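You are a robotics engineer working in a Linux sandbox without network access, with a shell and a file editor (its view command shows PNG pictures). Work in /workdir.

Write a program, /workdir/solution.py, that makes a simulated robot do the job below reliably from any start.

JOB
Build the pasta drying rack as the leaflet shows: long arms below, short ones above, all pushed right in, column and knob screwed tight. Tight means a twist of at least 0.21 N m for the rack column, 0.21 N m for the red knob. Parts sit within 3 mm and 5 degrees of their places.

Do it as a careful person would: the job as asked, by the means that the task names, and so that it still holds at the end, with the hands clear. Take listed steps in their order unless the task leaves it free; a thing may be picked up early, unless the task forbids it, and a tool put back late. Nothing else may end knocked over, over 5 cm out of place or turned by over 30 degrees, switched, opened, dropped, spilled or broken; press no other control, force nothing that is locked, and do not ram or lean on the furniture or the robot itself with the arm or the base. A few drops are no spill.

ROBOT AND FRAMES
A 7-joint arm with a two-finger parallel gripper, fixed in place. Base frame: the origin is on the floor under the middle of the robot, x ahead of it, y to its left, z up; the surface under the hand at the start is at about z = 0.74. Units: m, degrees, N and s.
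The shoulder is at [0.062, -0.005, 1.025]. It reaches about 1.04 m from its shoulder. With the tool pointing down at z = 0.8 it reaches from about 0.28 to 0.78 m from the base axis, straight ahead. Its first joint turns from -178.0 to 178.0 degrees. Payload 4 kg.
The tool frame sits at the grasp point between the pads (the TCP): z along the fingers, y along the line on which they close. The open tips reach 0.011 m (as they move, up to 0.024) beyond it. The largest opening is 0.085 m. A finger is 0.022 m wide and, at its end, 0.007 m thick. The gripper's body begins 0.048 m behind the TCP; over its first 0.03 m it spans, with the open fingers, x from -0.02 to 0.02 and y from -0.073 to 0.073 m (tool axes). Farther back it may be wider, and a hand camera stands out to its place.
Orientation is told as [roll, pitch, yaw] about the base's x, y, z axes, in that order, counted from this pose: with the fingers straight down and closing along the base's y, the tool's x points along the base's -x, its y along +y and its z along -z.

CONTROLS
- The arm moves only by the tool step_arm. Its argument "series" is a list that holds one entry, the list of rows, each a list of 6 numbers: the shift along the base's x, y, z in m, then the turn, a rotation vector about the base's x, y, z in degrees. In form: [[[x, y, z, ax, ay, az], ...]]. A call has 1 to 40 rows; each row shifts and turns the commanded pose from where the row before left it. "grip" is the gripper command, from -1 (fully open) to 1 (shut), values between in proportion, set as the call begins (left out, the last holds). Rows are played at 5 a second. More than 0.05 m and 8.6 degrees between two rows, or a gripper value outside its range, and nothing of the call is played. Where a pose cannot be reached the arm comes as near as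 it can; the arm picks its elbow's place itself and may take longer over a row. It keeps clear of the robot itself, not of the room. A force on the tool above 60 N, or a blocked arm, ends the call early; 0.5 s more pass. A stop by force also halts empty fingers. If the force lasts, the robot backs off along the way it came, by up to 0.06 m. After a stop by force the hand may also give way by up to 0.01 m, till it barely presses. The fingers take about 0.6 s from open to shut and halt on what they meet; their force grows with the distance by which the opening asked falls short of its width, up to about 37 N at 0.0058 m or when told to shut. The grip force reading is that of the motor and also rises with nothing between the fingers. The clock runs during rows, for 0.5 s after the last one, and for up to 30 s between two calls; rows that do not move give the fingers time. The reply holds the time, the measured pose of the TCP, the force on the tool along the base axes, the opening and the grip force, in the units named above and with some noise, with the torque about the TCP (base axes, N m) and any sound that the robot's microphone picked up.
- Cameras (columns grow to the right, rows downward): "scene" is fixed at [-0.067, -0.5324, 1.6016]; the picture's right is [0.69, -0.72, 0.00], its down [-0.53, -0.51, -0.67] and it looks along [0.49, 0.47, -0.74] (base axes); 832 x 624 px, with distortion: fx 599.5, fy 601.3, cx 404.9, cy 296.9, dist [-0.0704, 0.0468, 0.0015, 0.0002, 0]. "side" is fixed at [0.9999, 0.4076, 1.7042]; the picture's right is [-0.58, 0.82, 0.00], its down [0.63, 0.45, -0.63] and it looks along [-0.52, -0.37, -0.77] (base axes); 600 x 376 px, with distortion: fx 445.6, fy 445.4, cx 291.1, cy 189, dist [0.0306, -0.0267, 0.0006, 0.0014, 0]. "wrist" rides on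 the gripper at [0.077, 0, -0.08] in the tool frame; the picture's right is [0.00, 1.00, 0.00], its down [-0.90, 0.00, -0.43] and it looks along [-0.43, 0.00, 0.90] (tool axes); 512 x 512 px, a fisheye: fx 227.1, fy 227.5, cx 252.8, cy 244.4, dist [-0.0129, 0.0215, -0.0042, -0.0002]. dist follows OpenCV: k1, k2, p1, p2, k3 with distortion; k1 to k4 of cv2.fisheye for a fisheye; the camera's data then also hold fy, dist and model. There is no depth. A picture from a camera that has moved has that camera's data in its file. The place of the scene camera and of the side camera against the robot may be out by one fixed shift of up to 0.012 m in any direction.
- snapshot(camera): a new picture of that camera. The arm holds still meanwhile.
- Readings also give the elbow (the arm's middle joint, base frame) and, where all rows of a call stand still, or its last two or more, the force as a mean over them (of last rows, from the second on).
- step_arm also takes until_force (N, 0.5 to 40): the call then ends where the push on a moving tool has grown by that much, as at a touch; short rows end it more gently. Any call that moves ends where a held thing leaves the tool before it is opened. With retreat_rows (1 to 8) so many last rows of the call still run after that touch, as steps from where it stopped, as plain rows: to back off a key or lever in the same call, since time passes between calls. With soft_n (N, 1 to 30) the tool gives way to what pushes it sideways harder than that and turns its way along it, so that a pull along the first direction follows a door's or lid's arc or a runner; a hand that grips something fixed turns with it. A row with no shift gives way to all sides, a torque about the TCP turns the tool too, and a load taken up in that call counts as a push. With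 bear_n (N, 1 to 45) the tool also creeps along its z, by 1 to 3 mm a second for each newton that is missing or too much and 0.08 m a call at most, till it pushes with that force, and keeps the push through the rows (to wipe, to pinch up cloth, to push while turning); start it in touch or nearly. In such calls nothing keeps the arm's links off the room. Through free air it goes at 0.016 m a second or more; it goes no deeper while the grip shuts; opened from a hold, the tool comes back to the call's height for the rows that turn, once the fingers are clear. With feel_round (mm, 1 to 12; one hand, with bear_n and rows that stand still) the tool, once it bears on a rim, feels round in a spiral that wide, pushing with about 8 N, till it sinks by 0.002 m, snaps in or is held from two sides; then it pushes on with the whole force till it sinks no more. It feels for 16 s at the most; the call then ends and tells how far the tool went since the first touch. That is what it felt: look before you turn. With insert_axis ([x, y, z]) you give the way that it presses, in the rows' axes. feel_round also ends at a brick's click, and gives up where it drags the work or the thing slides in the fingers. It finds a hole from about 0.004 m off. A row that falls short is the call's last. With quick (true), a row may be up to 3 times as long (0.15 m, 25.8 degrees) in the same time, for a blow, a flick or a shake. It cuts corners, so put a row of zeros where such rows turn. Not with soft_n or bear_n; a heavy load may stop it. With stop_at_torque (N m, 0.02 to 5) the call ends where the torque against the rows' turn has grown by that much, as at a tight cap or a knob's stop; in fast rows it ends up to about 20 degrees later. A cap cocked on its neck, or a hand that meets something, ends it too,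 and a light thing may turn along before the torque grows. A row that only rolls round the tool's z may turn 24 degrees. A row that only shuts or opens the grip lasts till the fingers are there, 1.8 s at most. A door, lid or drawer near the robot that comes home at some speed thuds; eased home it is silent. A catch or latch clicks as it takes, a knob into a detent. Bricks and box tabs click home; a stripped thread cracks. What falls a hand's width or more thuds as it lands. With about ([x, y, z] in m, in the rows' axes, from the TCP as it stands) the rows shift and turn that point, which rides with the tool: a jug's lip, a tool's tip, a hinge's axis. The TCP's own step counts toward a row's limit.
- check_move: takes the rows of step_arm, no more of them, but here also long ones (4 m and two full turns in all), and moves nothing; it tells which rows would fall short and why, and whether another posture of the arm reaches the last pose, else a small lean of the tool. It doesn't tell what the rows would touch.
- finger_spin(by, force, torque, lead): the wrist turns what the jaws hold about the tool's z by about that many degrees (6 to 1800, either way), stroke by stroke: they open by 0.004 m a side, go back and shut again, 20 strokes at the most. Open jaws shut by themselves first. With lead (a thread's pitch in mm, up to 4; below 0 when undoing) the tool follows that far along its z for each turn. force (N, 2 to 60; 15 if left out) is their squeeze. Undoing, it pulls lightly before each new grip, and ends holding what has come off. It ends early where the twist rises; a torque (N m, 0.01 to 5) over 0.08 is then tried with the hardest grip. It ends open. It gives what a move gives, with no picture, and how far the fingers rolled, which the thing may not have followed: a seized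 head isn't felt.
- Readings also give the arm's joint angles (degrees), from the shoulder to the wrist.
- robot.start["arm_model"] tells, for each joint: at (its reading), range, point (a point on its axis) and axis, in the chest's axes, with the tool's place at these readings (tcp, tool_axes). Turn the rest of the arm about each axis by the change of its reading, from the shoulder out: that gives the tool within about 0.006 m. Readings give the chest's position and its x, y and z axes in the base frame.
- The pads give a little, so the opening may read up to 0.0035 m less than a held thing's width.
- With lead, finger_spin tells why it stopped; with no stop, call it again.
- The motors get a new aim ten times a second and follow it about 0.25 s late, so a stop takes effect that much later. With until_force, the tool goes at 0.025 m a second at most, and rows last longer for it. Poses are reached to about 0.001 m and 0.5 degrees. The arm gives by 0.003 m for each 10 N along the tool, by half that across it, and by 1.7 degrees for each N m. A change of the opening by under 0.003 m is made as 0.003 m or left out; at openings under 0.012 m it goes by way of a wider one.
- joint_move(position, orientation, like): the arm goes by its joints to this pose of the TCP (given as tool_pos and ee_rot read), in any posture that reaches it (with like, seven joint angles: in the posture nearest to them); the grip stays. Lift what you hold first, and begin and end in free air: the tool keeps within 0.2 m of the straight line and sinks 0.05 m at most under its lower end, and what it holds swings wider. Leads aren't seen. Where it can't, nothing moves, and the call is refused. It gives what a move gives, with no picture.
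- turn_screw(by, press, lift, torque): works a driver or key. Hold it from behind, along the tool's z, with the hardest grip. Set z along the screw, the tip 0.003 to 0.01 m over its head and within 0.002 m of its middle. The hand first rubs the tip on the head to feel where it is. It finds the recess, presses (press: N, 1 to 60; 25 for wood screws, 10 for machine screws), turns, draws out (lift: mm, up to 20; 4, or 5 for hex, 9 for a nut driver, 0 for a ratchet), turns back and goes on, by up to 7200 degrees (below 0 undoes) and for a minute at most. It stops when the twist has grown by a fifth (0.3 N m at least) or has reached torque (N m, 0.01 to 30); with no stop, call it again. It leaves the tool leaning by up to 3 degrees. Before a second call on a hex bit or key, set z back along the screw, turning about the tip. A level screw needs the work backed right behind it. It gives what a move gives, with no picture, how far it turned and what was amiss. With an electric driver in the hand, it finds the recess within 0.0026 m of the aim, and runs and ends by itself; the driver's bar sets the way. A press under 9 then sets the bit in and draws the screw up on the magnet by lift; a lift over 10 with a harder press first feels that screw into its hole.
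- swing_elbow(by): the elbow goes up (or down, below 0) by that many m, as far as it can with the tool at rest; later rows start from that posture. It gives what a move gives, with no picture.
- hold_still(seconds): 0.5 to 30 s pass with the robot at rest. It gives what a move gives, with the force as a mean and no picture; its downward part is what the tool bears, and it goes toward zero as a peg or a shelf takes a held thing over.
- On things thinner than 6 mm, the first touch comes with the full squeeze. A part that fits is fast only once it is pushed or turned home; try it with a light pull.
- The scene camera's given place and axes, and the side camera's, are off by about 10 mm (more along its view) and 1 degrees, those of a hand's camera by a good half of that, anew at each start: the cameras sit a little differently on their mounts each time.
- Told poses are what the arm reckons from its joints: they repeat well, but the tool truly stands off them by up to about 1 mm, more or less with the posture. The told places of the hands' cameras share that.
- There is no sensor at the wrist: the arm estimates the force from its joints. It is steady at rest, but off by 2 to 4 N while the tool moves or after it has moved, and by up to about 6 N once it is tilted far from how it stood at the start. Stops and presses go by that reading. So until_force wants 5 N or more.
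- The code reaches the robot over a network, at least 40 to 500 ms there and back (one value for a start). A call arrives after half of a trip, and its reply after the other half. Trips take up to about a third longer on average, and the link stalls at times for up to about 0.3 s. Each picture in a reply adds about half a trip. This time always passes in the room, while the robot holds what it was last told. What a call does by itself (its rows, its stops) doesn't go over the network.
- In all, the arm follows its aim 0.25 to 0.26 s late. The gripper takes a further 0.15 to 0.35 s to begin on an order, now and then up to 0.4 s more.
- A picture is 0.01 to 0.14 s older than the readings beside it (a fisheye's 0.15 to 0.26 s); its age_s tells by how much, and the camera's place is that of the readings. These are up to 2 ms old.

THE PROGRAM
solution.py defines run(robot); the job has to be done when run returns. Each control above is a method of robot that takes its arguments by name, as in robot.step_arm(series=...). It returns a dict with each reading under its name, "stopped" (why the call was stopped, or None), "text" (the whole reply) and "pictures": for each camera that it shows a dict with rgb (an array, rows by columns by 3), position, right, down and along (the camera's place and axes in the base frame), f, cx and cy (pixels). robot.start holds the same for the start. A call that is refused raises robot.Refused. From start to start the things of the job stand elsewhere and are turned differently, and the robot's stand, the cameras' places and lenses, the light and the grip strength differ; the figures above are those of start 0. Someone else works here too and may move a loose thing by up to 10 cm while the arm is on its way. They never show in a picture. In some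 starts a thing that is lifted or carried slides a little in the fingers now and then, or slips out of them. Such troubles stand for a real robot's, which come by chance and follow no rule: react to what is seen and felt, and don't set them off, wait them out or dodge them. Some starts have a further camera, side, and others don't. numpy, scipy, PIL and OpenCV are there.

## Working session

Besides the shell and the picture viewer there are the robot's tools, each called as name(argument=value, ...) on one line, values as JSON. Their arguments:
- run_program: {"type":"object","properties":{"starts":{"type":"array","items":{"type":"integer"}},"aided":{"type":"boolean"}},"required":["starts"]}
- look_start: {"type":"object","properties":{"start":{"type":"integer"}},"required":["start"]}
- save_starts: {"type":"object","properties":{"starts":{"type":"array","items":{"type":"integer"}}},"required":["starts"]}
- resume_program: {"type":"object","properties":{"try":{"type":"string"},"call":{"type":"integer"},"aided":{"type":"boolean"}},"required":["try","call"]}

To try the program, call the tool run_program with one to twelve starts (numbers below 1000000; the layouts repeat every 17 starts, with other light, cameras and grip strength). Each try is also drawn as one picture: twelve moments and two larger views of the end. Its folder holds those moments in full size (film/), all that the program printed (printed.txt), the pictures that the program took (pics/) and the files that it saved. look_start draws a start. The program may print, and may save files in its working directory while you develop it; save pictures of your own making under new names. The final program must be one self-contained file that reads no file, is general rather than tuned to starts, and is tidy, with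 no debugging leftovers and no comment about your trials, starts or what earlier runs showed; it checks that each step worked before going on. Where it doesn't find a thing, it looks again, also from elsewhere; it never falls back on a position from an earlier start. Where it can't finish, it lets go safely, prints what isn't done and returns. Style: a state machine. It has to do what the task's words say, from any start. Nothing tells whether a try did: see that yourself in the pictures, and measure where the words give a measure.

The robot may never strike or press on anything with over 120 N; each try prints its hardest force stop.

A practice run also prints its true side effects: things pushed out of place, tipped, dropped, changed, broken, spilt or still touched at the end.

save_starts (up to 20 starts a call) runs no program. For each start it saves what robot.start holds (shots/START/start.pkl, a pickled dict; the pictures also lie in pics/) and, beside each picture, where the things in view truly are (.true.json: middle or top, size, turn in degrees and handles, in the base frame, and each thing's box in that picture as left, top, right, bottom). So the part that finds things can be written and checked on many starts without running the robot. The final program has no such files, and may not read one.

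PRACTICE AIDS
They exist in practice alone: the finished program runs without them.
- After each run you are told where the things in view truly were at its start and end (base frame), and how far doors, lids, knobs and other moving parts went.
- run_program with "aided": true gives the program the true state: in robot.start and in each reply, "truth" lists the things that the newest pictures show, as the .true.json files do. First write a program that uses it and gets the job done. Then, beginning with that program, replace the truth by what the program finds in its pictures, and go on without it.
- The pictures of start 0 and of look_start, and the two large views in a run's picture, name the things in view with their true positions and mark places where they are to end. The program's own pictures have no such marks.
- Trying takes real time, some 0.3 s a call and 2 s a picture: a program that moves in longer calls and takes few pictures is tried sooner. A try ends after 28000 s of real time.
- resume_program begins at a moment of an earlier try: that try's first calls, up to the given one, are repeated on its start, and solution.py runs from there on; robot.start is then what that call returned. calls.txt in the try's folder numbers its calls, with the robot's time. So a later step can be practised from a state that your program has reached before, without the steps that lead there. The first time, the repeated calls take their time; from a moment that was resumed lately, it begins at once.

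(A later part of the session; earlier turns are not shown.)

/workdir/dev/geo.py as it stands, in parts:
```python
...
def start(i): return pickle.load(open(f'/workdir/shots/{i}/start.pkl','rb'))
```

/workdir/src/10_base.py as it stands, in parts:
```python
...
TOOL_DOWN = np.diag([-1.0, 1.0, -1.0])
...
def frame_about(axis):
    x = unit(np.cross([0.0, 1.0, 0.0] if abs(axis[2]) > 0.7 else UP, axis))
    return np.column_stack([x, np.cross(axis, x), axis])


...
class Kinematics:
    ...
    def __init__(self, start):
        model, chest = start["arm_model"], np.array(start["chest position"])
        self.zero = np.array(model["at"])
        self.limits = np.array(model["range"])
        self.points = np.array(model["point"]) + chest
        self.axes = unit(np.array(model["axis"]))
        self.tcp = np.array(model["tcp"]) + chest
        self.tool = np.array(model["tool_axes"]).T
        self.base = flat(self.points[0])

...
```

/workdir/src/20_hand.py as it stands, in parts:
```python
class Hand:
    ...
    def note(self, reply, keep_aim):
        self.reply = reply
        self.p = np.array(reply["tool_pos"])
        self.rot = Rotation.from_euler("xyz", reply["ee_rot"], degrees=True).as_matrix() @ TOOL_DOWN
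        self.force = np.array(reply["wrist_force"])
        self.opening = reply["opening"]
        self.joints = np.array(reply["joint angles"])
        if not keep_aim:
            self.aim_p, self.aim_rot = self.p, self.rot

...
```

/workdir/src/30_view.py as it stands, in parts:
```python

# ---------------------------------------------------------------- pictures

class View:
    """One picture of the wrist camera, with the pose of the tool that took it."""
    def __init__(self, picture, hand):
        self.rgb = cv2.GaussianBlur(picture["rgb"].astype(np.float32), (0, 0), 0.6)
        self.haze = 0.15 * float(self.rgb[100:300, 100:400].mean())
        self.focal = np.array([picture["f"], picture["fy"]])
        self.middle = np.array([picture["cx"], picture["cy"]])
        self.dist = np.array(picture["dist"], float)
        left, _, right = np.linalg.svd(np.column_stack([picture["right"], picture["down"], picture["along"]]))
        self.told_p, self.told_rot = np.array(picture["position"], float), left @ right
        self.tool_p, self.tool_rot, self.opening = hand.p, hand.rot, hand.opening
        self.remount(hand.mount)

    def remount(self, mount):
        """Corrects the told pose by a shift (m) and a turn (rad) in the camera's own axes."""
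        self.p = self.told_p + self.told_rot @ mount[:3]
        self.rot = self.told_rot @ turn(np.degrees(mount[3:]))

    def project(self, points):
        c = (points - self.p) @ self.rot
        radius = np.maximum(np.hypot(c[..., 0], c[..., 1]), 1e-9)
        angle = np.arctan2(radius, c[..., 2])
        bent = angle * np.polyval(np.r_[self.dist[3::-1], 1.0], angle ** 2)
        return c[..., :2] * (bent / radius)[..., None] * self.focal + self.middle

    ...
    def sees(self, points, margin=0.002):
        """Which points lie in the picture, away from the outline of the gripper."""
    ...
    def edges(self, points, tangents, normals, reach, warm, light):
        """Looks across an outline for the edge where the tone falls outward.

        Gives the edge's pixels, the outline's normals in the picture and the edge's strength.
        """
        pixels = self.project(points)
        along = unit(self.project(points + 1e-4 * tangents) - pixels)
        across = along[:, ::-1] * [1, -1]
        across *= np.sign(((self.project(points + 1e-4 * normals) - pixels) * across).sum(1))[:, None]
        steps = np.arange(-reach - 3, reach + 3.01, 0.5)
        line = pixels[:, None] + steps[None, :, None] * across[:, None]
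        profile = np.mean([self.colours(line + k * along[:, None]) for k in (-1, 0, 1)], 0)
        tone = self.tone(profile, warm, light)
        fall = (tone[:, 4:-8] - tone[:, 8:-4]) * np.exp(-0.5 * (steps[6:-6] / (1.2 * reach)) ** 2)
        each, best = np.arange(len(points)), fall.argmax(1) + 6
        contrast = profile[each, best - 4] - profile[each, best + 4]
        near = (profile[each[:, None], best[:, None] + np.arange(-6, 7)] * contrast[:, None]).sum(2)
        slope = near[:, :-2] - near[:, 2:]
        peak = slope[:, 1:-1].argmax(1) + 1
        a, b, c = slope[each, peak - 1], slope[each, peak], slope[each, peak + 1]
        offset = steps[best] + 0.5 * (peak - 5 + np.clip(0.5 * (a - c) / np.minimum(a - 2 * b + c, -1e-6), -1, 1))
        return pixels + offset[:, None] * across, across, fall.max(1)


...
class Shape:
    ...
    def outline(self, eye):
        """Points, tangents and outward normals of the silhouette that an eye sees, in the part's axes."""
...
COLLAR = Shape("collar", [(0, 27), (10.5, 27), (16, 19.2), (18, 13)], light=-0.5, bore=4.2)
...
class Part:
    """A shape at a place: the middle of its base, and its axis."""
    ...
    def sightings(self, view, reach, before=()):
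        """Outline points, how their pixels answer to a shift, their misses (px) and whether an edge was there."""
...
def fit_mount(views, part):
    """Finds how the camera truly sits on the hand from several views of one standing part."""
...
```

```bash
cd /workdir; cat > dev/off.py <<'EOF'
import sys,pickle,glob,types
sys.path.insert(0,'/workdir/dev')
for f in sorted(glob.glob('/workdir/src/[0-8]*.py')): exec(compile(open(f).read(),f,'exec'))
np.set_printoptions(precision=3,suppress=True,linewidth=160)
def mm(v): return (np.array(v)*1000).round(1).tolist()
def load(run): return pickle.load(open(glob.glob('/workdir/runs/%03d_*/log.pkl'%run)[0] if isinstance(run,int) else '/workdir/runs/%s/log.pkl'%run,'rb'))
def fake(pic,mount=np.zeros(6)):
    h=types.SimpleNamespace(p=np.array(pic['tool_pos']),rot=Rotation.from_euler('xyz',pic['ee_rot'],degrees=True).as_matrix()@TOOL_DOWN,opening=pic['opening'],mount=mount)
    h.eye_p=np.array([0.0775,0,-0.0799]); h.eye_rot=np.array([[0,1,0],[-0.9026,0,-0.4305],[-0.4305,0,0.9026]]).T
    return h
def mkview(pic,mount=np.zeros(6)): return View(pic,fake(pic,mount))
def draw(v,parts,size=512,box=None,gain=1.0):
    if box is None: box=(0,0,512)
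    x,y,n=box
    im=cv2.resize(np.clip(v.rgb[y:y+n,x:x+n]*gain,0,255).astype('uint8'),(size,size),interpolation=cv2.INTER_CUBIC)
    for part in parts:
        A=frame_about(part.axis); P=part.shape.outline((v.p-part.base)@A)[0]@A.T+part.base; ok=v.sees(P)
        for u,k in zip((v.project(P)-[x,y]+.5)*size/n,ok): cv2.circle(im,tuple(u.astype(int)),1,(0,255,0) if k else (255,0,255),-1)
    return im
def sheet(ims,cols,out='/tmp/a.png'):
    ims=list(ims)+[ims[0]*0]*(-len(ims)%cols)
    cv2.imwrite(out,np.vstack([np.hstack(ims[i:i+cols]) for i in range(0,len(ims),cols)])[...,::-1])
EOF
cat > /tmp/t.py <<'EOF'
exec(open('/workdir/dev/off.py').read())
from geo import start
for i in range(0,17,3):
    s=start(i); p=s['pictures']['wrist']; m=s['arm_model']; R=np.array(m['tool_axes']).T
    print(mm(R.T@(p['position']-s['tool_pos'])), (R.T@np.c_[p['right'],p['down'],p['along']]).T.round(4).tolist())
L=load(7)
import inspect
src=open('/workdir/src/30_view.py').read()
for g in (1,1.6,2.2):
    exec(src.replace('near = (profile[','near = ((profile**%g)['%g))
    V=[mkview(p) for p in L[:6]]
    m,part=fit_mount(V,Part(COLLAR,[.55,-.341,.74])); print(g,mm(m[:3]),np.degrees(m[3:]),mm(part.base))
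    for v in V:
        v.remount(m); P,S,miss,seen=part.sightings(v,2); n=len(miss)-32
        print('  %.2f %.2f'%(np.median(miss[:n]),np.median(miss[n:])),end='')
    print()
EOF
python3 /tmp/t.py
```

```text
[77.5, 0.5, -79.8] [[0.0005, 1.0, -0.0001], [-0.9028, 0.0004, -0.4299], [-0.4299, 0.0003, 0.9028]]
[77.3, -0.4, -80.0] [[0.0013, 1.0, 0.0001], [-0.9029, 0.0012, -0.4298], [-0.4298, 0.0005, 0.9029]]
[77.9, -0.1, -80.0] [[0.0002, 1.0, 0.0004], [-0.9028, 0.0004, -0.43], [-0.43, -0.0003, 0.9028]]
[77.1, -0.4, -79.8] [[0.0024, 1.0, 0.0016], [-0.9034, 0.0028, -0.4289], [-0.4289, -0.0005, 0.9034]]
[76.3, -0.3, -80.0] [[-0.0004, 1.0, -0.0006], [-0.9027, -0.0005, -0.4303], [-0.4303, 0.0003, 0.9027]]
[77.4, 0.3, -79.6] [[-0.0009, 1.0, -0.0002], [-0.9037, -0.001, -0.4282], [-0.4282, -0.0002, 0.9037]]
1 [-1.8, 3.9, 2.4] [0.556 0.048 0.657] [547.8, -342.1, 739.1]
  -0.16 -0.38  0.04 -0.06  0.13 -0.24  0.01 -0.11  -0.03 -0.24  -0.14 -0.43
1.6 [-1.8, 3.8, 2.7] [0.537 0.043 0.705] [547.8, -342.0, 739.9]
  0.04 -0.02  0.00 0.13  0.15 0.10  -0.01 0.22  -0.04 0.10  -0.00 -0.09
2.2 [-1.8, 3.8, 2.9] [0.529 0.038 0.709] [547.9, -342.0, 740.4]
  0.19 0.18  -0.03 0.31  0.15 0.31  -0.05 0.42  -0.04 0.33  0.13 0.11
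```

```bash
cd /workdir; ls; ls runs src dev; cat src/10_base.py
```

```text
__pycache__
dev
pics
runs
shots
solution.py
src
start0
dev:
ba0.py
ba1.py
ba2.py
exp1.py
geo.py
lib0.py
lib1.py
mk.sh
mont.py
off.py
tools.py
vis0.py

runs:
002_start7
003_start7
004_start5
005_start5
006_start5
007_start7

src:
10_base.py
20_hand.py
30_view.py
import cv2
import numpy as np
from scipy.ndimage import map_coordinates
from scipy.spatial.transform import Rotation

UP = np.array([0.0, 0.0, 1.0])
TOOL_DOWN = np.diag([-1.0, 1.0, -1.0])
CAMERA_AT = np.array([0.077, 0.0, -0.08])
FULL_OPENING = 0.085


class Trouble(Exception):
    """A step did not work; the state machine decides how to go on."""


class Dropped(Trouble):
    """The held part has left the fingers."""


# ---------------------------------------------------------------- geometry

def norm(v):
    return float(np.linalg.norm(v))


def unit(v):
    return v / np.maximum(np.linalg.norm(v, axis=-1, keepdims=True), 1e-12)


def flat(v):
    return np.asarray(v, float) * [1.0, 1.0, 0.0]


def at_height(p, z):
    return np.array([p[0], p[1], z])


def wrap(angle, period=360.0):
    return (angle + period / 2) % period - period / 2


def toward(heading):
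    return np.array([np.cos(np.radians(heading)), np.sin(np.radians(heading)), 0.0])


def heading_of(v):
    return float(np.degrees(np.arctan2(v[1], v[0])))


def turn(vector):
    """Rotation matrix of a rotation vector in degrees."""
    return Rotation.from_rotvec(vector, degrees=True).as_matrix()


def turn_of(matrix):
    return Rotation.from_matrix(matrix).as_rotvec(degrees=True)


def turn_onto(a, b):
    """The shortest rotation that takes the unit vector a to b."""
    return turn(unit(np.cross(a, b)) * angle_between(a, b))


def angle_between(a, b):
    return float(np.degrees(np.arctan2(norm(np.cross(a, b)), np.dot(a, b))))


def frame_about(axis):
    x = unit(np.cross([0.0, 1.0, 0.0] if abs(axis[2]) > 0.7 else UP, axis))
    return np.column_stack([x, np.cross(axis, x), axis])


def tool_frame(heading, lean=0.0, roll=0.0):
    """Tool axes with the camera's side toward heading, the fingers leaning that way and rolled about it."""
    return turn(UP * heading) @ turn([roll, 0, 0]) @ turn([0, -lean, 0]) @ np.diag([1.0, -1.0, -1.0])


def tool_heading(rot):
    return heading_of(rot[:, 1]) + 90.0


def tip_reach(opening):
    """How far the finger tips stand beyond the TCP at this opening."""
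    return 0.0243 - 0.05715 * (1 - np.sqrt(1 - (opening / 0.1143 - 0.092) ** 2))


def low_corner(rot, opening):
    """From the TCP to the lowest edge of the pads."""
    return rot @ [-0.011 * np.sign(rot[2, 0]), 0.0, tip_reach(opening)]


# ---------------------------------------------------------------- the arm

class Kinematics:
    """The arm's own model, for choosing poses that it reaches with room to spare."""

    def __init__(self, start):
        model, chest = start["arm_model"], np.array(start["chest position"])
        self.zero = np.array(model["at"])
        self.limits = np.array(model["range"])
        self.points = np.array(model["point"]) + chest
        self.axes = unit(np.array(model["axis"]))
        self.tcp = np.array(model["tcp"]) + chest
        self.tool = np.array(model["tool_axes"]).T
        self.base = flat(self.points[0])

    def bearing(self, p):
        return heading_of(p - self.base)

    def forward(self, q):
        rot, shift, points, axes = np.eye(3), np.zeros(3), [], []
        for joint, point, axis in zip(turn(self.axes * (q - self.zero)[:, None]), self.points, self.axes):
            points.append(rot @ point + shift)
            axes.append(rot @ axis)
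            shift = shift + rot @ (point - joint @ point)
            rot = rot @ joint
        return rot @ self.tcp + shift, rot @ self.tool, np.array(points), np.array(axes)

    def posture(self, p, rot):
        """Joint angles with the elbow up, and the degrees of room that they leave (below 0: out of reach)."""
        shoulder, elbow, wrist = self.points[[1, 3, 5]]
        upper, fore = norm(elbow - shoulder), norm(wrist - elbow)
        reach = p - rot[:, 2] * norm(self.tcp - wrist) - at_height(self.base, shoulder[2])
        bend = np.arccos(np.clip((reach @ reach - upper ** 2 - fore ** 2) / (2 * upper * fore), -1, 1))
        lift = np.arctan2(norm(flat(reach)), reach[2]) - np.arctan2(fore * np.sin(bend), upper + fore * np.cos(bend))
        arm = [heading_of(reach), np.degrees(lift), 0.0, np.degrees(bend)]
        straight = self.forward(np.array(arm + [0.0, 0.0, 0.0]))[1]
        left = straight.T @ rot
        pitch = np.degrees(np.arccos(np.clip(left[2, 2], -1, 1)))
        spin = np.degrees(np.arctan2(left[1, 2], left[0, 2]))
        roll = np.degrees(np.arctan2(left[2, 1], -left[2, 0]))
        choices = [wrap(np.array(arm + hand)) for hand in ([-spin - 180, pitch, -roll - 180], [-spin, -pitch, -roll])]
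        q = min(choices, key=lambda c: abs(c[4]) + 0.3 * abs(c[6]))
        room = min(np.min(q - self.limits[:, 0]), np.min(self.limits[:, 1] - q))
        return q, room if 0.05 < bend else -90.0
```

```bash
cd /workdir; cat src/20_hand.py src/30_view.py
```

```text
class Hand:
    """Moves the tool and keeps track of the pose that it was last told."""

    def __init__(self, robot):
        self.robot = robot
        self.arm = Kinematics(robot.start)
        self.mount = np.zeros(6)
        self.holding = None
        self.note(robot.start, keep_aim=False)

    def note(self, reply, keep_aim):
        self.reply = reply
        self.p = np.array(reply["tool_pos"])
        self.rot = Rotation.from_euler("xyz", reply["ee_rot"], degrees=True).as_matrix() @ TOOL_DOWN
        self.force = np.array(reply["wrist_force"])
        self.opening = reply["opening"]
        self.joints = np.array(reply["joint angles"])
        if not keep_aim:
            self.aim_p, self.aim_rot = self.p, self.rot

    def play(self, rows, **options):
        """Plays the rows; True if they all ran."""
        for first in range(0, len(rows), 40):
            part = [[float(x) for x in row] for row in rows[first:first + 40]]
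            reply = self.robot.step_arm(series=[part], **options)
            about = self.aim_rot.T @ np.array(options.get("about", (0.0, 0.0, 0.0)))
            for row in np.array(part):
                rot = turn(row[3:]) @ self.aim_rot
                self.aim_p = self.aim_p + row[:3] + (self.aim_rot - rot) @ about
                self.aim_rot = rot
            yielding = "bear_n" in options or "soft_n" in options
            self.note(reply, keep_aim=not (reply["stopped"] or yielding or "out of reach" in reply["text"]))
            if reply["stopped"]:
                return False
        return True

    def rows_to(self, p, rot, step=0.045, start=None):
        p0, rot0 = start or (self.aim_p, self.aim_rot)
        shift, spin = p - p0, turn_of(rot @ rot0.T)
        count = max(1, int(np.ceil(max(norm(shift) / step, norm(spin) / 8.0))))
        return [np.r_[shift, spin] / count] * count

    def move(self, p, rot=None, step=0.045, **options):
        """A straight move; True if nothing stopped it."""
        return self.play(self.rows_to(p, self.aim_rot if rot is None else rot, step), **options)

    def go(self, p, rot=None, step=0.045, **options):
        """A straight move through free air that has to arrive."""
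        rot = self.aim_rot if rot is None else rot
        for _ in range(3):
            if not self.move(p, rot, step, **options):
                raise Trouble("a move was stopped: %s" % self.reply["stopped"])
            miss, twist = self.p - self.aim_p, turn_of(self.rot @ self.aim_rot.T)
            share = 0.3 if norm(miss) < 0.0012 and norm(twist) < 0.8 else 1.0
            self.aim_p, self.aim_rot = self.aim_p + share * miss, turn(share * twist) @ self.aim_rot
            if norm(self.p - p) < 0.0012 and norm(turn_of(self.rot @ rot.T)) < 0.8:
                return
        if norm(self.p - p) > 0.003 or norm(turn_of(self.rot @ rot.T)) > 2.0:
            raise Trouble("the arm does not reach the pose")

    def reaches(self, rows):
        reply = self.robot.check_move(series=[[[float(x) for x in row] for row in rows]])
        return "would fall short" not in reply

    def repose(self, p, rot):
        """Goes by the joints to a pose, in the elbow-up posture."""
        like = self.arm.posture(p, rot)[0]
        angles = Rotation.from_matrix(rot @ TOOL_DOWN).as_euler("xyz", degrees=True)
        reply = self.robot.joint_move(position=p.tolist(), orientation=angles.tolist(), like=like.tolist())
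        self.note(reply, keep_aim=False)

    def open_to(self, width):
        self.play([np.zeros(6)], grip=float(np.clip(1 - 2 * width / FULL_OPENING, -1, 1)))

    def look(self):
        return View(self.robot.snapshot(camera="wrist")["pictures"]["wrist"], self)


# ---------------------------------------------------------------- pictures

class View:
    """One picture of the wrist camera, with the pose of the tool that took it."""

    def __init__(self, picture, hand):
        self.rgb = cv2.GaussianBlur(picture["rgb"].astype(np.float32), (0, 0), 0.6)
        self.haze = 0.15 * float(self.rgb[100:300, 100:400].mean())
        self.focal = np.array([picture["f"], picture["fy"]])
        self.middle = np.array([picture["cx"], picture["cy"]])
        self.dist = np.array(picture["dist"], float)
        left, _, right = np.linalg.svd(np.column_stack([picture["right"], picture["down"], picture["along"]]))
        self.told_p, self.told_rot = np.array(picture["position"], float), left @ right
        self.tool_p, self.tool_rot, self.opening = hand.p, hand.rot, hand.opening
        self.remount(hand.mount)

    def remount(self, mount):
        """Corrects the told pose by a shift (m) and a turn (rad) in the camera's own axes."""
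        self.p = self.told_p + self.told_rot @ mount[:3]
        self.rot = self.told_rot @ turn(np.degrees(mount[3:]))

    def project(self, points):
        c = (points - self.p) @ self.rot
        radius = np.maximum(np.hypot(c[..., 0], c[..., 1]), 1e-9)
        angle = np.arctan2(radius, c[..., 2])
        bent = angle * np.polyval(np.r_[self.dist[3::-1], 1.0], angle ** 2)
        return c[..., :2] * (bent / radius)[..., None] * self.focal + self.middle

    def colours(self, pixels):
        where = [pixels[..., 1], pixels[..., 0]]
        return np.stack([map_coordinates(self.rgb[..., k], where, order=1, mode="nearest") for k in range(3)], -1)

    def tone(self, colours, warm, light):
        """A blend of warmth (red over blue) and lightness that hardly depends on the exposure."""
        logs = np.log(colours + self.haze)
        return warm * (logs[..., 0] - logs[..., 2]) + light * logs.mean(-1)

    def sees(self, points, margin=0.002):
        """Which points lie in the picture, away from the outline of the gripper."""
        eye = (self.p - self.tool_p) @ self.tool_rot
        rays = (points - self.tool_p) @ self.tool_rot - eye + 1e-9
        tip, half = tip_reach(self.opening), self.opening / 2
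        boxes = [(0.022, -0.075, 0.075, -0.15, -0.046),
                 (0.011, half, half + 0.010, tip - 0.04, tip),
                 (0.014, half, half + 0.020, tip - 0.05, tip - 0.018),
                 (0.020, min(half, 0.01), half + 0.035, -0.06, tip - 0.04)]
        free = np.linalg.norm(self.project(points) - self.middle, axis=-1) < 240
        for x, y0, y1, z0, z1 in boxes:
            for side in (1, -1):
                a = (np.array([-x - margin, side * (y0 - margin), z0]) - eye) / rays
                b = (np.array([x + margin, side * (y1 + margin), z1 + margin]) - eye) / rays
                enter, leave = np.minimum(a, b).max(-1), np.maximum(a, b).min(-1)
                free &= ~((enter < leave) & (leave > 0) & (enter < 1.5))
        return free

    def edges(self, points, tangents, normals, reach, warm, light):
        """Looks across an outline for the edge where the tone falls outward.

        Gives the edge's pixels, the outline's normals in the picture and the edge's strength.
        """
        pixels = self.project(points)
        along = unit(self.project(points + 1e-4 * tangents) - pixels)
        across = along[:, ::-1] * [1, -1]
        across *= np.sign(((self.project(points + 1e-4 * normals) - pixels) * across).sum(1))[:, None]
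        steps = np.arange(-reach - 3, reach + 3.01, 0.5)
        line = pixels[:, None] + steps[None, :, None] * across[:, None]
        profile = np.mean([self.colours(line + k * along[:, None]) for k in (-1, 0, 1)], 0)
        tone = self.tone(profile, warm, light)
        fall = (tone[:, 4:-8] - tone[:, 8:-4]) * np.exp(-0.5 * (steps[6:-6] / (1.2 * reach)) ** 2)
        each, best = np.arange(len(points)), fall.argmax(1) + 6
        contrast = profile[each, best - 4] - profile[each, best + 4]
        near = (profile[each[:, None], best[:, None] + np.arange(-6, 7)] * contrast[:, None]).sum(2)
        slope = near[:, :-2] - near[:, 2:]
        peak = slope[:, 1:-1].argmax(1) + 1
        a, b, c = slope[each, peak - 1], slope[each, peak], slope[each, peak + 1]
        offset = steps[best] + 0.5 * (peak - 5 + np.clip(0.5 * (a - c) / np.minimum(a - 2 * b + c, -1e-6), -1, 1))
        return pixels + offset[:, None] * across, across, fall.max(1)


# ---------------------------------------------------------------- the parts

class Shape:
    """A turned part: its profile (height, radius in mm), its bore and how it differs from what is behind it."""

    def __init__(self, name, profile, light=0.0, bore=None):
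        self.name, self.light = name, light
        self.z, self.r = np.array(profile, float).T / 1000
        self.length, self.radius = self.z[-1], self.r.max()
        self.bore = bore and bore / 1000

    def outline(self, eye):
        """Points, tangents and outward normals of the silhouette that an eye sees, in the part's axes."""
        z, r = np.r_[0.0, self.z, self.length], np.r_[0.0, self.r, 0.0]
        faces = unit(np.column_stack([np.diff(z), -np.diff(r)]))
        distance, bearing = np.hypot(eye[0], eye[1]) + 1e-9, np.arctan2(eye[1], eye[0])
        pieces = []
        for j in range(1, len(z) - 1):
            if faces[j - 1, 0] * faces[j, 1] > faces[j - 1, 1] * faces[j, 0]:
                spokes = ring(int(np.clip(4200 * r[j], 32, 160)))
                facing = [faces[k, 0] * (spokes @ eye - r[j]) + faces[k, 1] * (eye[2] - z[j]) > 0 for k in (j - 1, j)]
                spokes = spokes[facing[0] != facing[1]]
                out = faces[j - 1] + faces[j]
                pieces.append((spokes * r[j] + UP * z[j], np.cross(UP, spokes), spokes * out[0] + UP * out[1]))
            count = int(np.hypot(z[j + 1] - z[j], r[j + 1] - r[j]) / 0.0015)
            cosine = (r[j] - faces[j, 1] * (eye[2] - z[j]) / max(faces[j, 0], 1e-9)) / distance
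            if count and abs(cosine) < 1:
                for side in (1, -1):
                    spoke = toward(np.degrees(bearing + side * np.arccos(cosine)))
                    a, b = spoke * r[j] + UP * z[j], spoke * r[j + 1] + UP * z[j + 1]
                    pieces.append((a + (np.arange(count)[:, None] + 0.5) / count * (b - a),
                                   np.tile(unit(b - a), (count, 1)),
                                   np.tile(spoke * faces[j, 0] + UP * faces[j, 1], (count, 1))))
        points, tangents, normals = (np.vstack(x) for x in zip(*pieces))
        shown = ~self.holds(points[:, None] + unit(eye - points)[:, None] * np.geomspace(0.002, 0.2, 24)[:, None],
                            -0.0003).any(1)
        return points[shown], tangents[shown], normals[shown]

    def holds(self, points, margin):
        radius = np.interp(points[..., 2], self.z, self.r, left=-1, right=-1)
        return np.hypot(points[..., 0], points[..., 1]) < radius + margin


def ring(count):
    angles = np.linspace(0, 2 * np.pi, count, endpoint=False)
    return np.column_stack([np.cos(angles), np.sin(angles), 0 * angles])


def bevelled(radius, length, bevel):
    return [(0, radius - bevel), (bevel, radius), (length - bevel, radius), (length, radius - bevel)]


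FOOT = Shape("marble foot", [(0, 89), (1, 90), (24.5, 90), (26, 88.5)], light=0.3)
COLLAR = Shape("collar", [(0, 27), (10.5, 27), (16, 19.2), (18, 13)], light=-0.5, bore=4.2)
COLUMN = Shape("column", [(0, 14), (1, 15), (22, 15), (29, 13.6), (92, 13.6), (98, 14.8), (105, 14.8)])
LARGE_HUB = Shape("large hub", bevelled(29, 24, 1), light=-0.5, bore=5.05)
SLEEVE = Shape("spacer sleeve", bevelled(13.45, 36, 0.5), bore=5.05)
SMALL_HUB = Shape("small hub", bevelled(24, 24, 1), light=-0.5, bore=5.05)
KNOB = Shape("red knob", [(0, 10), (4.5, 10), (4.6, 12.5), (9, 16), (21, 16), (27, 13.2)])
LONG_ARM = Shape("long arm", bevelled(6.05, 165, 1.2))
SHORT_ARM = Shape("short arm", bevelled(6.05, 115, 1.2))


class Part:
    """A shape at a place: the middle of its base, and its axis."""

    def __init__(self, shape, base, axis=UP):
        self.shape, self.base, self.axis = shape, np.array(base, float), unit(np.array(axis, float))
        self.support = 0.0

    def at(self, length):
        return self.base + self.axis * length

    @property
    def centre(self):
        return self.at(self.shape.length / 2)

    @property
    def top(self):
        return self.at(self.shape.length)

    def moved(self, shift, rot=np.eye(3)):
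        return Part(self.shape, rot @ self.base + shift, rot @ self.axis)

    def hides(self, view, points):
        axes = frame_about(self.axis)
        ray = points[:, None] + (view.p - points)[:, None] * np.linspace(0.0, 0.95, 100)[:, None]
        return self.shape.holds((ray - self.base) @ axes, 0.002).any(1)

    def sightings(self, view, reach, before=()):
        """Outline points, how their pixels answer to a shift, their misses (px) and whether an edge was there."""
        axes, shape = frame_about(self.axis), self.shape
        eye = (view.p - self.base) @ axes
        outlines = [shape.outline(eye) + (1.0, shape.light)]
        if shape.bore and reach < 6 and eye[2] - shape.length > 0.5 * np.hypot(eye[0], eye[1]):
            spokes = ring(32)
            outlines.append((spokes * shape.bore + UP * shape.length, np.cross(UP, spokes), spokes, 0.0, -1.0))
        found = []
        for points, tangents, normals, warm, light in outlines:
            points = points @ axes.T + self.base
            shown = view.sees(points)
            for other in before:
                shown &= ~other.hides(view, points)
            points = points[shown]
            edge, across, strength = view.edges(points, tangents[shown] @ axes.T, normals[shown] @ axes.T,
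                                                reach, warm, light)
            pixels = view.project(points)
            slopes = [((view.project(points + 1e-5 * e) - pixels) * across).sum(1) / 1e-5 for e in np.eye(3)]
            found.append((points, np.column_stack(slopes), ((edge - pixels) * across).sum(1), strength > 0.04))
        return [np.concatenate(x) for x in zip(*found)]


def robust_solve(jacobian, misses, prior, pull, scale):
    """Least squares that pays little heed to stray edges; the rows of prior hold the step near pull."""
    step = np.zeros(jacobian.shape[1])
    for width in (4.0, 2.0, 1.4, 1.0, 1.0, 1.0):
        weight = 1.0 / (1 + ((misses - jacobian @ step) / (width * scale)) ** 2) ** 2 / (3 * scale) ** 2
        step = np.linalg.solve(jacobian.T @ (jacobian * weight[:, None]) + prior.T @ prior,
                               jacobian.T @ (misses * weight) + prior.T @ prior @ pull)
    return step


def fit(views, guess, slack=(0.02, 0.02, 1e-5), sway=(0.001, 0.001, 0.001), axes=np.eye(3), reach=10, before=()):
    """Lays a part's outline onto the edges of the pictures.

    slack (m) and sway (degrees) tell how far it may shift along and turn about the given axes.
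    Its support is then the share of the outline that lies on an edge.
    """
    prior = np.kron(np.eye(2), axes.T) / np.r_[slack, np.radians(sway)][:, None]
    part, gone = guess, np.zeros(6)
    for span in [r for r in (24, 16, 10, 10, 6, 4, 3, 2, 2) if r <= reach]:
        points, slopes, misses, seen = (np.concatenate(x) for x in zip(*(part.sightings(v, span, before)
                                                                         for v in views)))
        if seen.sum() < 12:
            return part.moved(0.0)
        jacobian = np.hstack([slopes, np.cross(points - part.centre, slopes)])
        step = robust_solve(jacobian[seen], misses[seen], prior, -gone, max(0.5, span / 4))
        rot = turn(np.degrees(step[3:]))
        part, gone = part.moved(part.centre - rot @ part.centre + step[:3], rot), gone + step
        part.support = float(np.mean(seen & (np.abs(misses - jacobian @ step) < 1.0)))
    return part


def fit_mount(views, part):
    """Finds how the camera truly sits on the hand from several views of one standing part."""
    mount = np.zeros(6)
    prior = np.diag(1 / np.r_[[0.01] * 3, [0.015] * 3, [0.05] * 3])
    for span in (20, 20, 12, 8, 5, 3, 2, 2):
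        rows, misses, support = [], [], []
        for view in views:
            view.remount(mount)
            points, slopes, miss, seen = part.sightings(view, span)
            rows.append(np.hstack([-slopes @ view.rot, -np.cross(points - view.p, slopes) @ view.rot, slopes])[seen])
            misses.append(miss[seen])
            support.append(np.mean(seen & (np.abs(miss) < 1.2)) if len(miss) else 0.0)
        step = robust_solve(np.vstack(rows), np.concatenate(misses), prior, np.r_[-mount, 0, 0, 0], max(0.7, span / 3))
        mount, part = mount + step[:6], part.moved(step[6:])
    part.support = min(support)
    return mount, part
```

```bash
cd /workdir; cat dev/tools.py dev/exp1.py /tmp/body.py dev/mk.sh dev/off.py dev/geo.py dev/mont.py
```

```text
# ---- development only
import pickle as _pk, os as _os, json as _js
np.set_printoptions(precision=4, suppress=True, linewidth=160)
class Logged:
    def __init__(s, robot):
        s._r = robot; s.start = robot.start; s.Refused = robot.Refused; s.log = []; s.n = 0; s.last = robot.start; s.truth = robot.start.get('truth'); s.f = open('trace.txt', 'w')
    def __getattr__(s, name):
        f = getattr(s._r, name)
        def call(**kw):
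            s.n += 1
            try: r = f(**kw)
            except s.Refused as e:
                print(s.n, name, 'REFUSED', e, file=s.f, flush=True); raise
            if r.get('truth'): s.truth = r['truth']
            if 'tool_pos' in r: s.last = r
            a = {k: (v if k != 'series' else (len(v[0]), np.round(np.sum(v[0], 0) * [1e3, 1e3, 1e3, 1, 1, 1], 1).tolist())) for k, v in kw.items() if k not in ('like', 'position', 'orientation')}
            skip = ('t:', 'tool_pos', 'ee_rot', 'wrist_force', 'torque:', 'opening', 'finger_force', 'joint angles', 'elbow', 'chest', 'joints allow', 'taken')
            extra = ' | '.join(l for l in r['text'].split('\n') if not l.startswith(skip))
            if 'tool_pos' in r: print(s.n, name, a, '-> t', r['t'], r['tool_pos'], r['ee_rot'], 'F', r['wrist_force'], 'T', r['torque'], 'op', r['opening'], r['finger_force'], 'q', [round(x) for x in r['joint angles']], extra, file=s.f, flush=True)
            else: print(s.n, name, a, extra, ('pic %d' % len(s.log)) if name == 'snapshot' else '', file=s.f, flush=True)
            if name == 'snapshot':
                pic = dict(r['pictures'][kw['camera']]); pic.update(call=s.n, cam=kw['camera'], truth=r.get('truth'), **{k: s.last[k] for k in ('tool_pos', 'ee_rot', 'opening')}); s.log.append(pic)
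            return r
        return call
    def say(s, *a):
        print('#', *a, file=s.f, flush=True); print('[%d]' % s.n, *a)
    def save(s): _pk.dump(s.log, open('log.pkl', 'wb'))
    def true(s, name): return [t for t in s.truth if name in t['name']]
def mm(v): return (np.array(v) * 1000).round(1).tolist()
def eye_pose(target, rot, dist, ray=None):
    d = rot @ turn([0,-25.5,0]) @ UP if ray is None else unit(ray)
    return target - d*dist - rot@CAMERA_AT
def travel(h, p, rot, z=0.9):
    top=max(z,p[2])
    if h.p[2]<top-0.01: h.go(at_height(h.aim_p,top))
    q=at_height(p,top)
    b0=h.arm.bearing(h.aim_p); s0=tool_heading(h.aim_rot)
    rows=h.rows_to(q,rot)
    want=h.arm.posture(p,rot)[0]
    if abs(want[6]-h.joints[6])<150 and h.reaches(rows+h.rows_to(p,rot,start=(q,rot))) if len(rows)<30 else False: h.go(q,rot)
    else: h.repose(q,rot)
    if norm(q-p)>0.001: h.go(p,rot)
def best_heading(h, poses, lean, heads=None):
    out=[]
    for hd in (heads if heads is not None else range(-180,180,15)):
        rot=tool_frame(hd,lean); sc=[]
        for p in poses:
            q,room=h.arm.posture(p,rot); sc.append(min(room,abs(q[5])*1.0,30)-0.02*abs(q[6]-h.joints[6]))
        out.append((min(sc),hd))
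    return max(out)[1]
def calibrate(h, L, part):
    views=[]; b=h.arm.bearing(part.base); c=part.top
    for hd,lean,dist in [(120,0,0.33),(120,0,0.13),(60,40,0.14),(-30,10,0.13),(-100,15,0.13),(-100,15,0.3)]:
        rot=tool_frame(b+hd,lean); p=eye_pose(c,rot,dist,ray=rot@turn([0,-max(lean,15),0])@UP)
        travel(h,p,rot,0.81 if views else 0.9); h.play([np.zeros(6)]); views.append(h.look())
    m,part=fit_mount(views,part); h.mount=m
    L.say('mount',mm(m[:3]),np.degrees(m[3:]).round(2),'part',mm(part.base),part.support)
    for v in views:
        v.remount(m); q=fit([v],part,slack=(.01,.01,.01),reach=4); L.say(' view',mm(q.base-part.base),q.support)
    return part
def tpart(L,name,shape,table=0.74):
    return Part(shape,at_height(L.true(name)[0]['centre'],table))
def to_tool(h,part): return part.moved(-h.rot.T@h.p,h.rot.T)
def to_base(h,part): return part.moved(h.p,h.rot)
def pick_disc(h,L,part,lean=40,heads=None):
    w=2*part.shape.radius
    hd=best_heading(h,[part.top,part.top+UP*.1],lean,heads); rot=tool_frame(hd,lean)
    h.open_to(min(0.085,w+0.024))
    grasp=lambda part: part.base+UP*0.0025-low_corner(rot,w)
    travel(h,grasp(part)+UP*(part.shape.length+0.015),rot)
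    v=h.look(); part=fit([v],part,reach=16); L.say(part.shape.name,mm(part.base),part.support)
    h.go(grasp(part),step=0.02); h.open_to(0); L.say('gripped',h.opening)
    h.go(h.aim_p+UP*0.03,step=0.02); v=h.look()
    held=fit([v],part.moved(UP*0.03),slack=(.003,.003,.003),sway=(2,2,2)); L.say('held',mm(held.base-part.base-UP*.03),held.axis,held.support)
    return to_tool(h,held)
def run(robot):
    L=Logged(robot); h=Hand(L)
    try: body(h,L)
    finally: L.save()
def body(h,L):
    collar=calibrate(h,L,tpart(L,'collar',COLLAR)); table=collar.base[2]
    foot=tpart(L,'marble',FOOT,table)
    hd=best_heading(h,[foot.base+UP*.08,foot.base+UP*.27],40); L.say('rack heading',hd)
    held=pick_disc(h,L,collar)
    rot=tool_frame(hd,40)
    def pose_for(base): return base-rot@held.base
    travel(h,pose_for(foot.base+UP*0.067),rot)
    for k in range(2):
        v=h.look(); c=fit([v],to_base(h,held),slack=(.003,.003,.003),sway=(2,2,2)); held=to_tool(h,c)
        foot=fit([v],foot,before=[c],reach=16); L.say('foot',mm(foot.base),foot.support,'collar',mm(c.base-foot.base),c.axis,c.support)
        h.go(pose_for(foot.base+UP*0.061))
    h.move(pose_for(foot.base+UP*0.020),step=0.004,until_force=8); L.say('down',mm(to_base(h,held).base-foot.base),h.force)
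    h.look()
cd /workdir; cat src/10_base.py src/20_hand.py src/30_view.py dev/tools.py dev/exp1.py /tmp/body.py > solution.py; python3 -m py_compile solution.py; date
import sys,pickle,glob,types
sys.path.insert(0,'/workdir/dev')
for f in sorted(glob.glob('/workdir/src/[0-8]*.py')): exec(compile(open(f).read(),f,'exec'))
np.set_printoptions(precision=3,suppress=True,linewidth=160)
def mm(v): return (np.array(v)*1000).round(1).tolist()
def load(run): return pickle.load(open(glob.glob('/workdir/runs/%03d_*/log.pkl'%run)[0] if isinstance(run,int) else '/workdir/runs/%s/log.pkl'%run,'rb'))
def fake(pic,mount=np.zeros(6)):
    h=types.SimpleNamespace(p=np.array(pic['tool_pos']),rot=Rotation.from_euler('xyz',pic['ee_rot'],degrees=True).as_matrix()@TOOL_DOWN,opening=pic['opening'],mount=mount)
    h.eye_p=np.array([0.0775,0,-0.0799]); h.eye_rot=np.array([[0,1,0],[-0.9026,0,-0.4305],[-0.4305,0,0.9026]]).T
    return h
def mkview(pic,mount=np.zeros(6)): return View(pic,fake(pic,mount))
def draw(v,parts,size=512,box=None,gain=1.0):
    if box is None: box=(0,0,512)
    x,y,n=box
    im=cv2.resize(np.clip(v.rgb[y:y+n,x:x+n]*gain,0,255).astype('uint8'),(size,size),interpolation=cv2.INTER_CUBIC)
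    for part in parts:
        A=frame_about(part.axis); P=part.shape.outline((v.p-part.base)@A)[0]@A.T+part.base; ok=v.sees(P)
        for u,k in zip((v.project(P)-[x,y]+.5)*size/n,ok): cv2.circle(im,tuple(u.astype(int)),1,(0,255,0) if k else (255,0,255),-1)
    return im
def sheet(ims,cols,out='/tmp/a.png'):
    ims=list(ims)+[ims[0]*0]*(-len(ims)%cols)
    cv2.imwrite(out,np.vstack([np.hstack(ims[i:i+cols]) for i in range(0,len(ims),cols)])[...,::-1])
import numpy as np, cv2, json, pickle
from scipy.spatial.transform import Rotation as Rot
def cam_R(p):
    return np.array([p['right'],p['down'],p['along']],float).T
def project(p,X):
    X=np.atleast_2d(np.asarray(X,float)); c=(X-np.array(p['position']))@cam_R(p)
    d=np.array(p['dist'],float)
    if p['model']=='fisheye':
        r=np.hypot(c[:,0],c[:,1]); th=np.arctan2(r,c[:,2]); t2=th*th
        s=th*(1+t2*(d[0]+t2*(d[1]+t2*(d[2]+t2*d[3]))))/np.maximum(r,1e-12)
        x,y=c[:,0]*s,c[:,1]*s
    else:
        a,b=c[:,0]/c[:,2],c[:,1]/c[:,2]; r2=a*a+b*b
        k=1+r2*(d[0]+r2*(d[1]+r2*d[4]))
        x=a*k+2*d[2]*a*b+d[3]*(r2+2*a*a); y=b*k+d[2]*(r2+2*b*b)+2*d[3]*a*b
    return np.c_[p['f']*x+p['cx'],p['fy']*y+p['cy']]
def rays(p,uv):
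    uv=np.atleast_2d(np.asarray(uv,float)); d=np.array(p['dist'],float)
    x=(uv[:,0]-p['cx'])/p['f']; y=(uv[:,1]-p['cy'])/p['fy']
    if p['model']=='fisheye':
        rd=np.hypot(x,y); th=rd.copy()
        for _ in range(8):
            t2=th*th; th=rd/(1+t2*(d[0]+t2*(d[1]+t2*(d[2]+t2*d[3]))))
        s=np.sin(th)/np.maximum(rd,1e-12); c=np.c_[x*s,y*s,np.cos(th)]
    else:
        n=cv2.undistortPoints(np.c_[x,y].reshape(-1,1,2),np.eye(3),d).reshape(-1,2)
        c=np.c_[n,np.ones(len(n))]; c/=np.linalg.norm(c,axis=1)[:,None]
    return c@cam_R(p).T
def onz(p,uv,z):
    r=rays(p,uv); o=np.array(p['position']); return o+r*((z-o[2])/r[:,2])[:,None]
def tri(obs):
    A=np.zeros((3,3)); b=np.zeros(3)
    for p,uv in obs:
        r=rays(p,uv)[0]; M=np.eye(3)-np.outer(r,r); A+=M; b+=M@np.array(p['position'])
    return np.linalg.solve(A,b)
def start(i): return pickle.load(open(f'/workdir/shots/{i}/start.pkl','rb'))
import sys
from PIL import Image
import numpy as np
def mont(ims,cols,out):
    w=max(i.size[0] for i in ims); h=max(i.size[1] for i in ims)
    rows=(len(ims)+cols-1)//cols
    W=Image.new('RGB',(w*cols,h*rows))
    for j,im in enumerate(ims): W.paste(im,((j%cols)*w,(j//cols)*h))
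    W.save(out)
def gain(im,g): return Image.fromarray(np.clip(np.asarray(im.convert('RGB'),float)*g,0,255).astype('uint8'))
```

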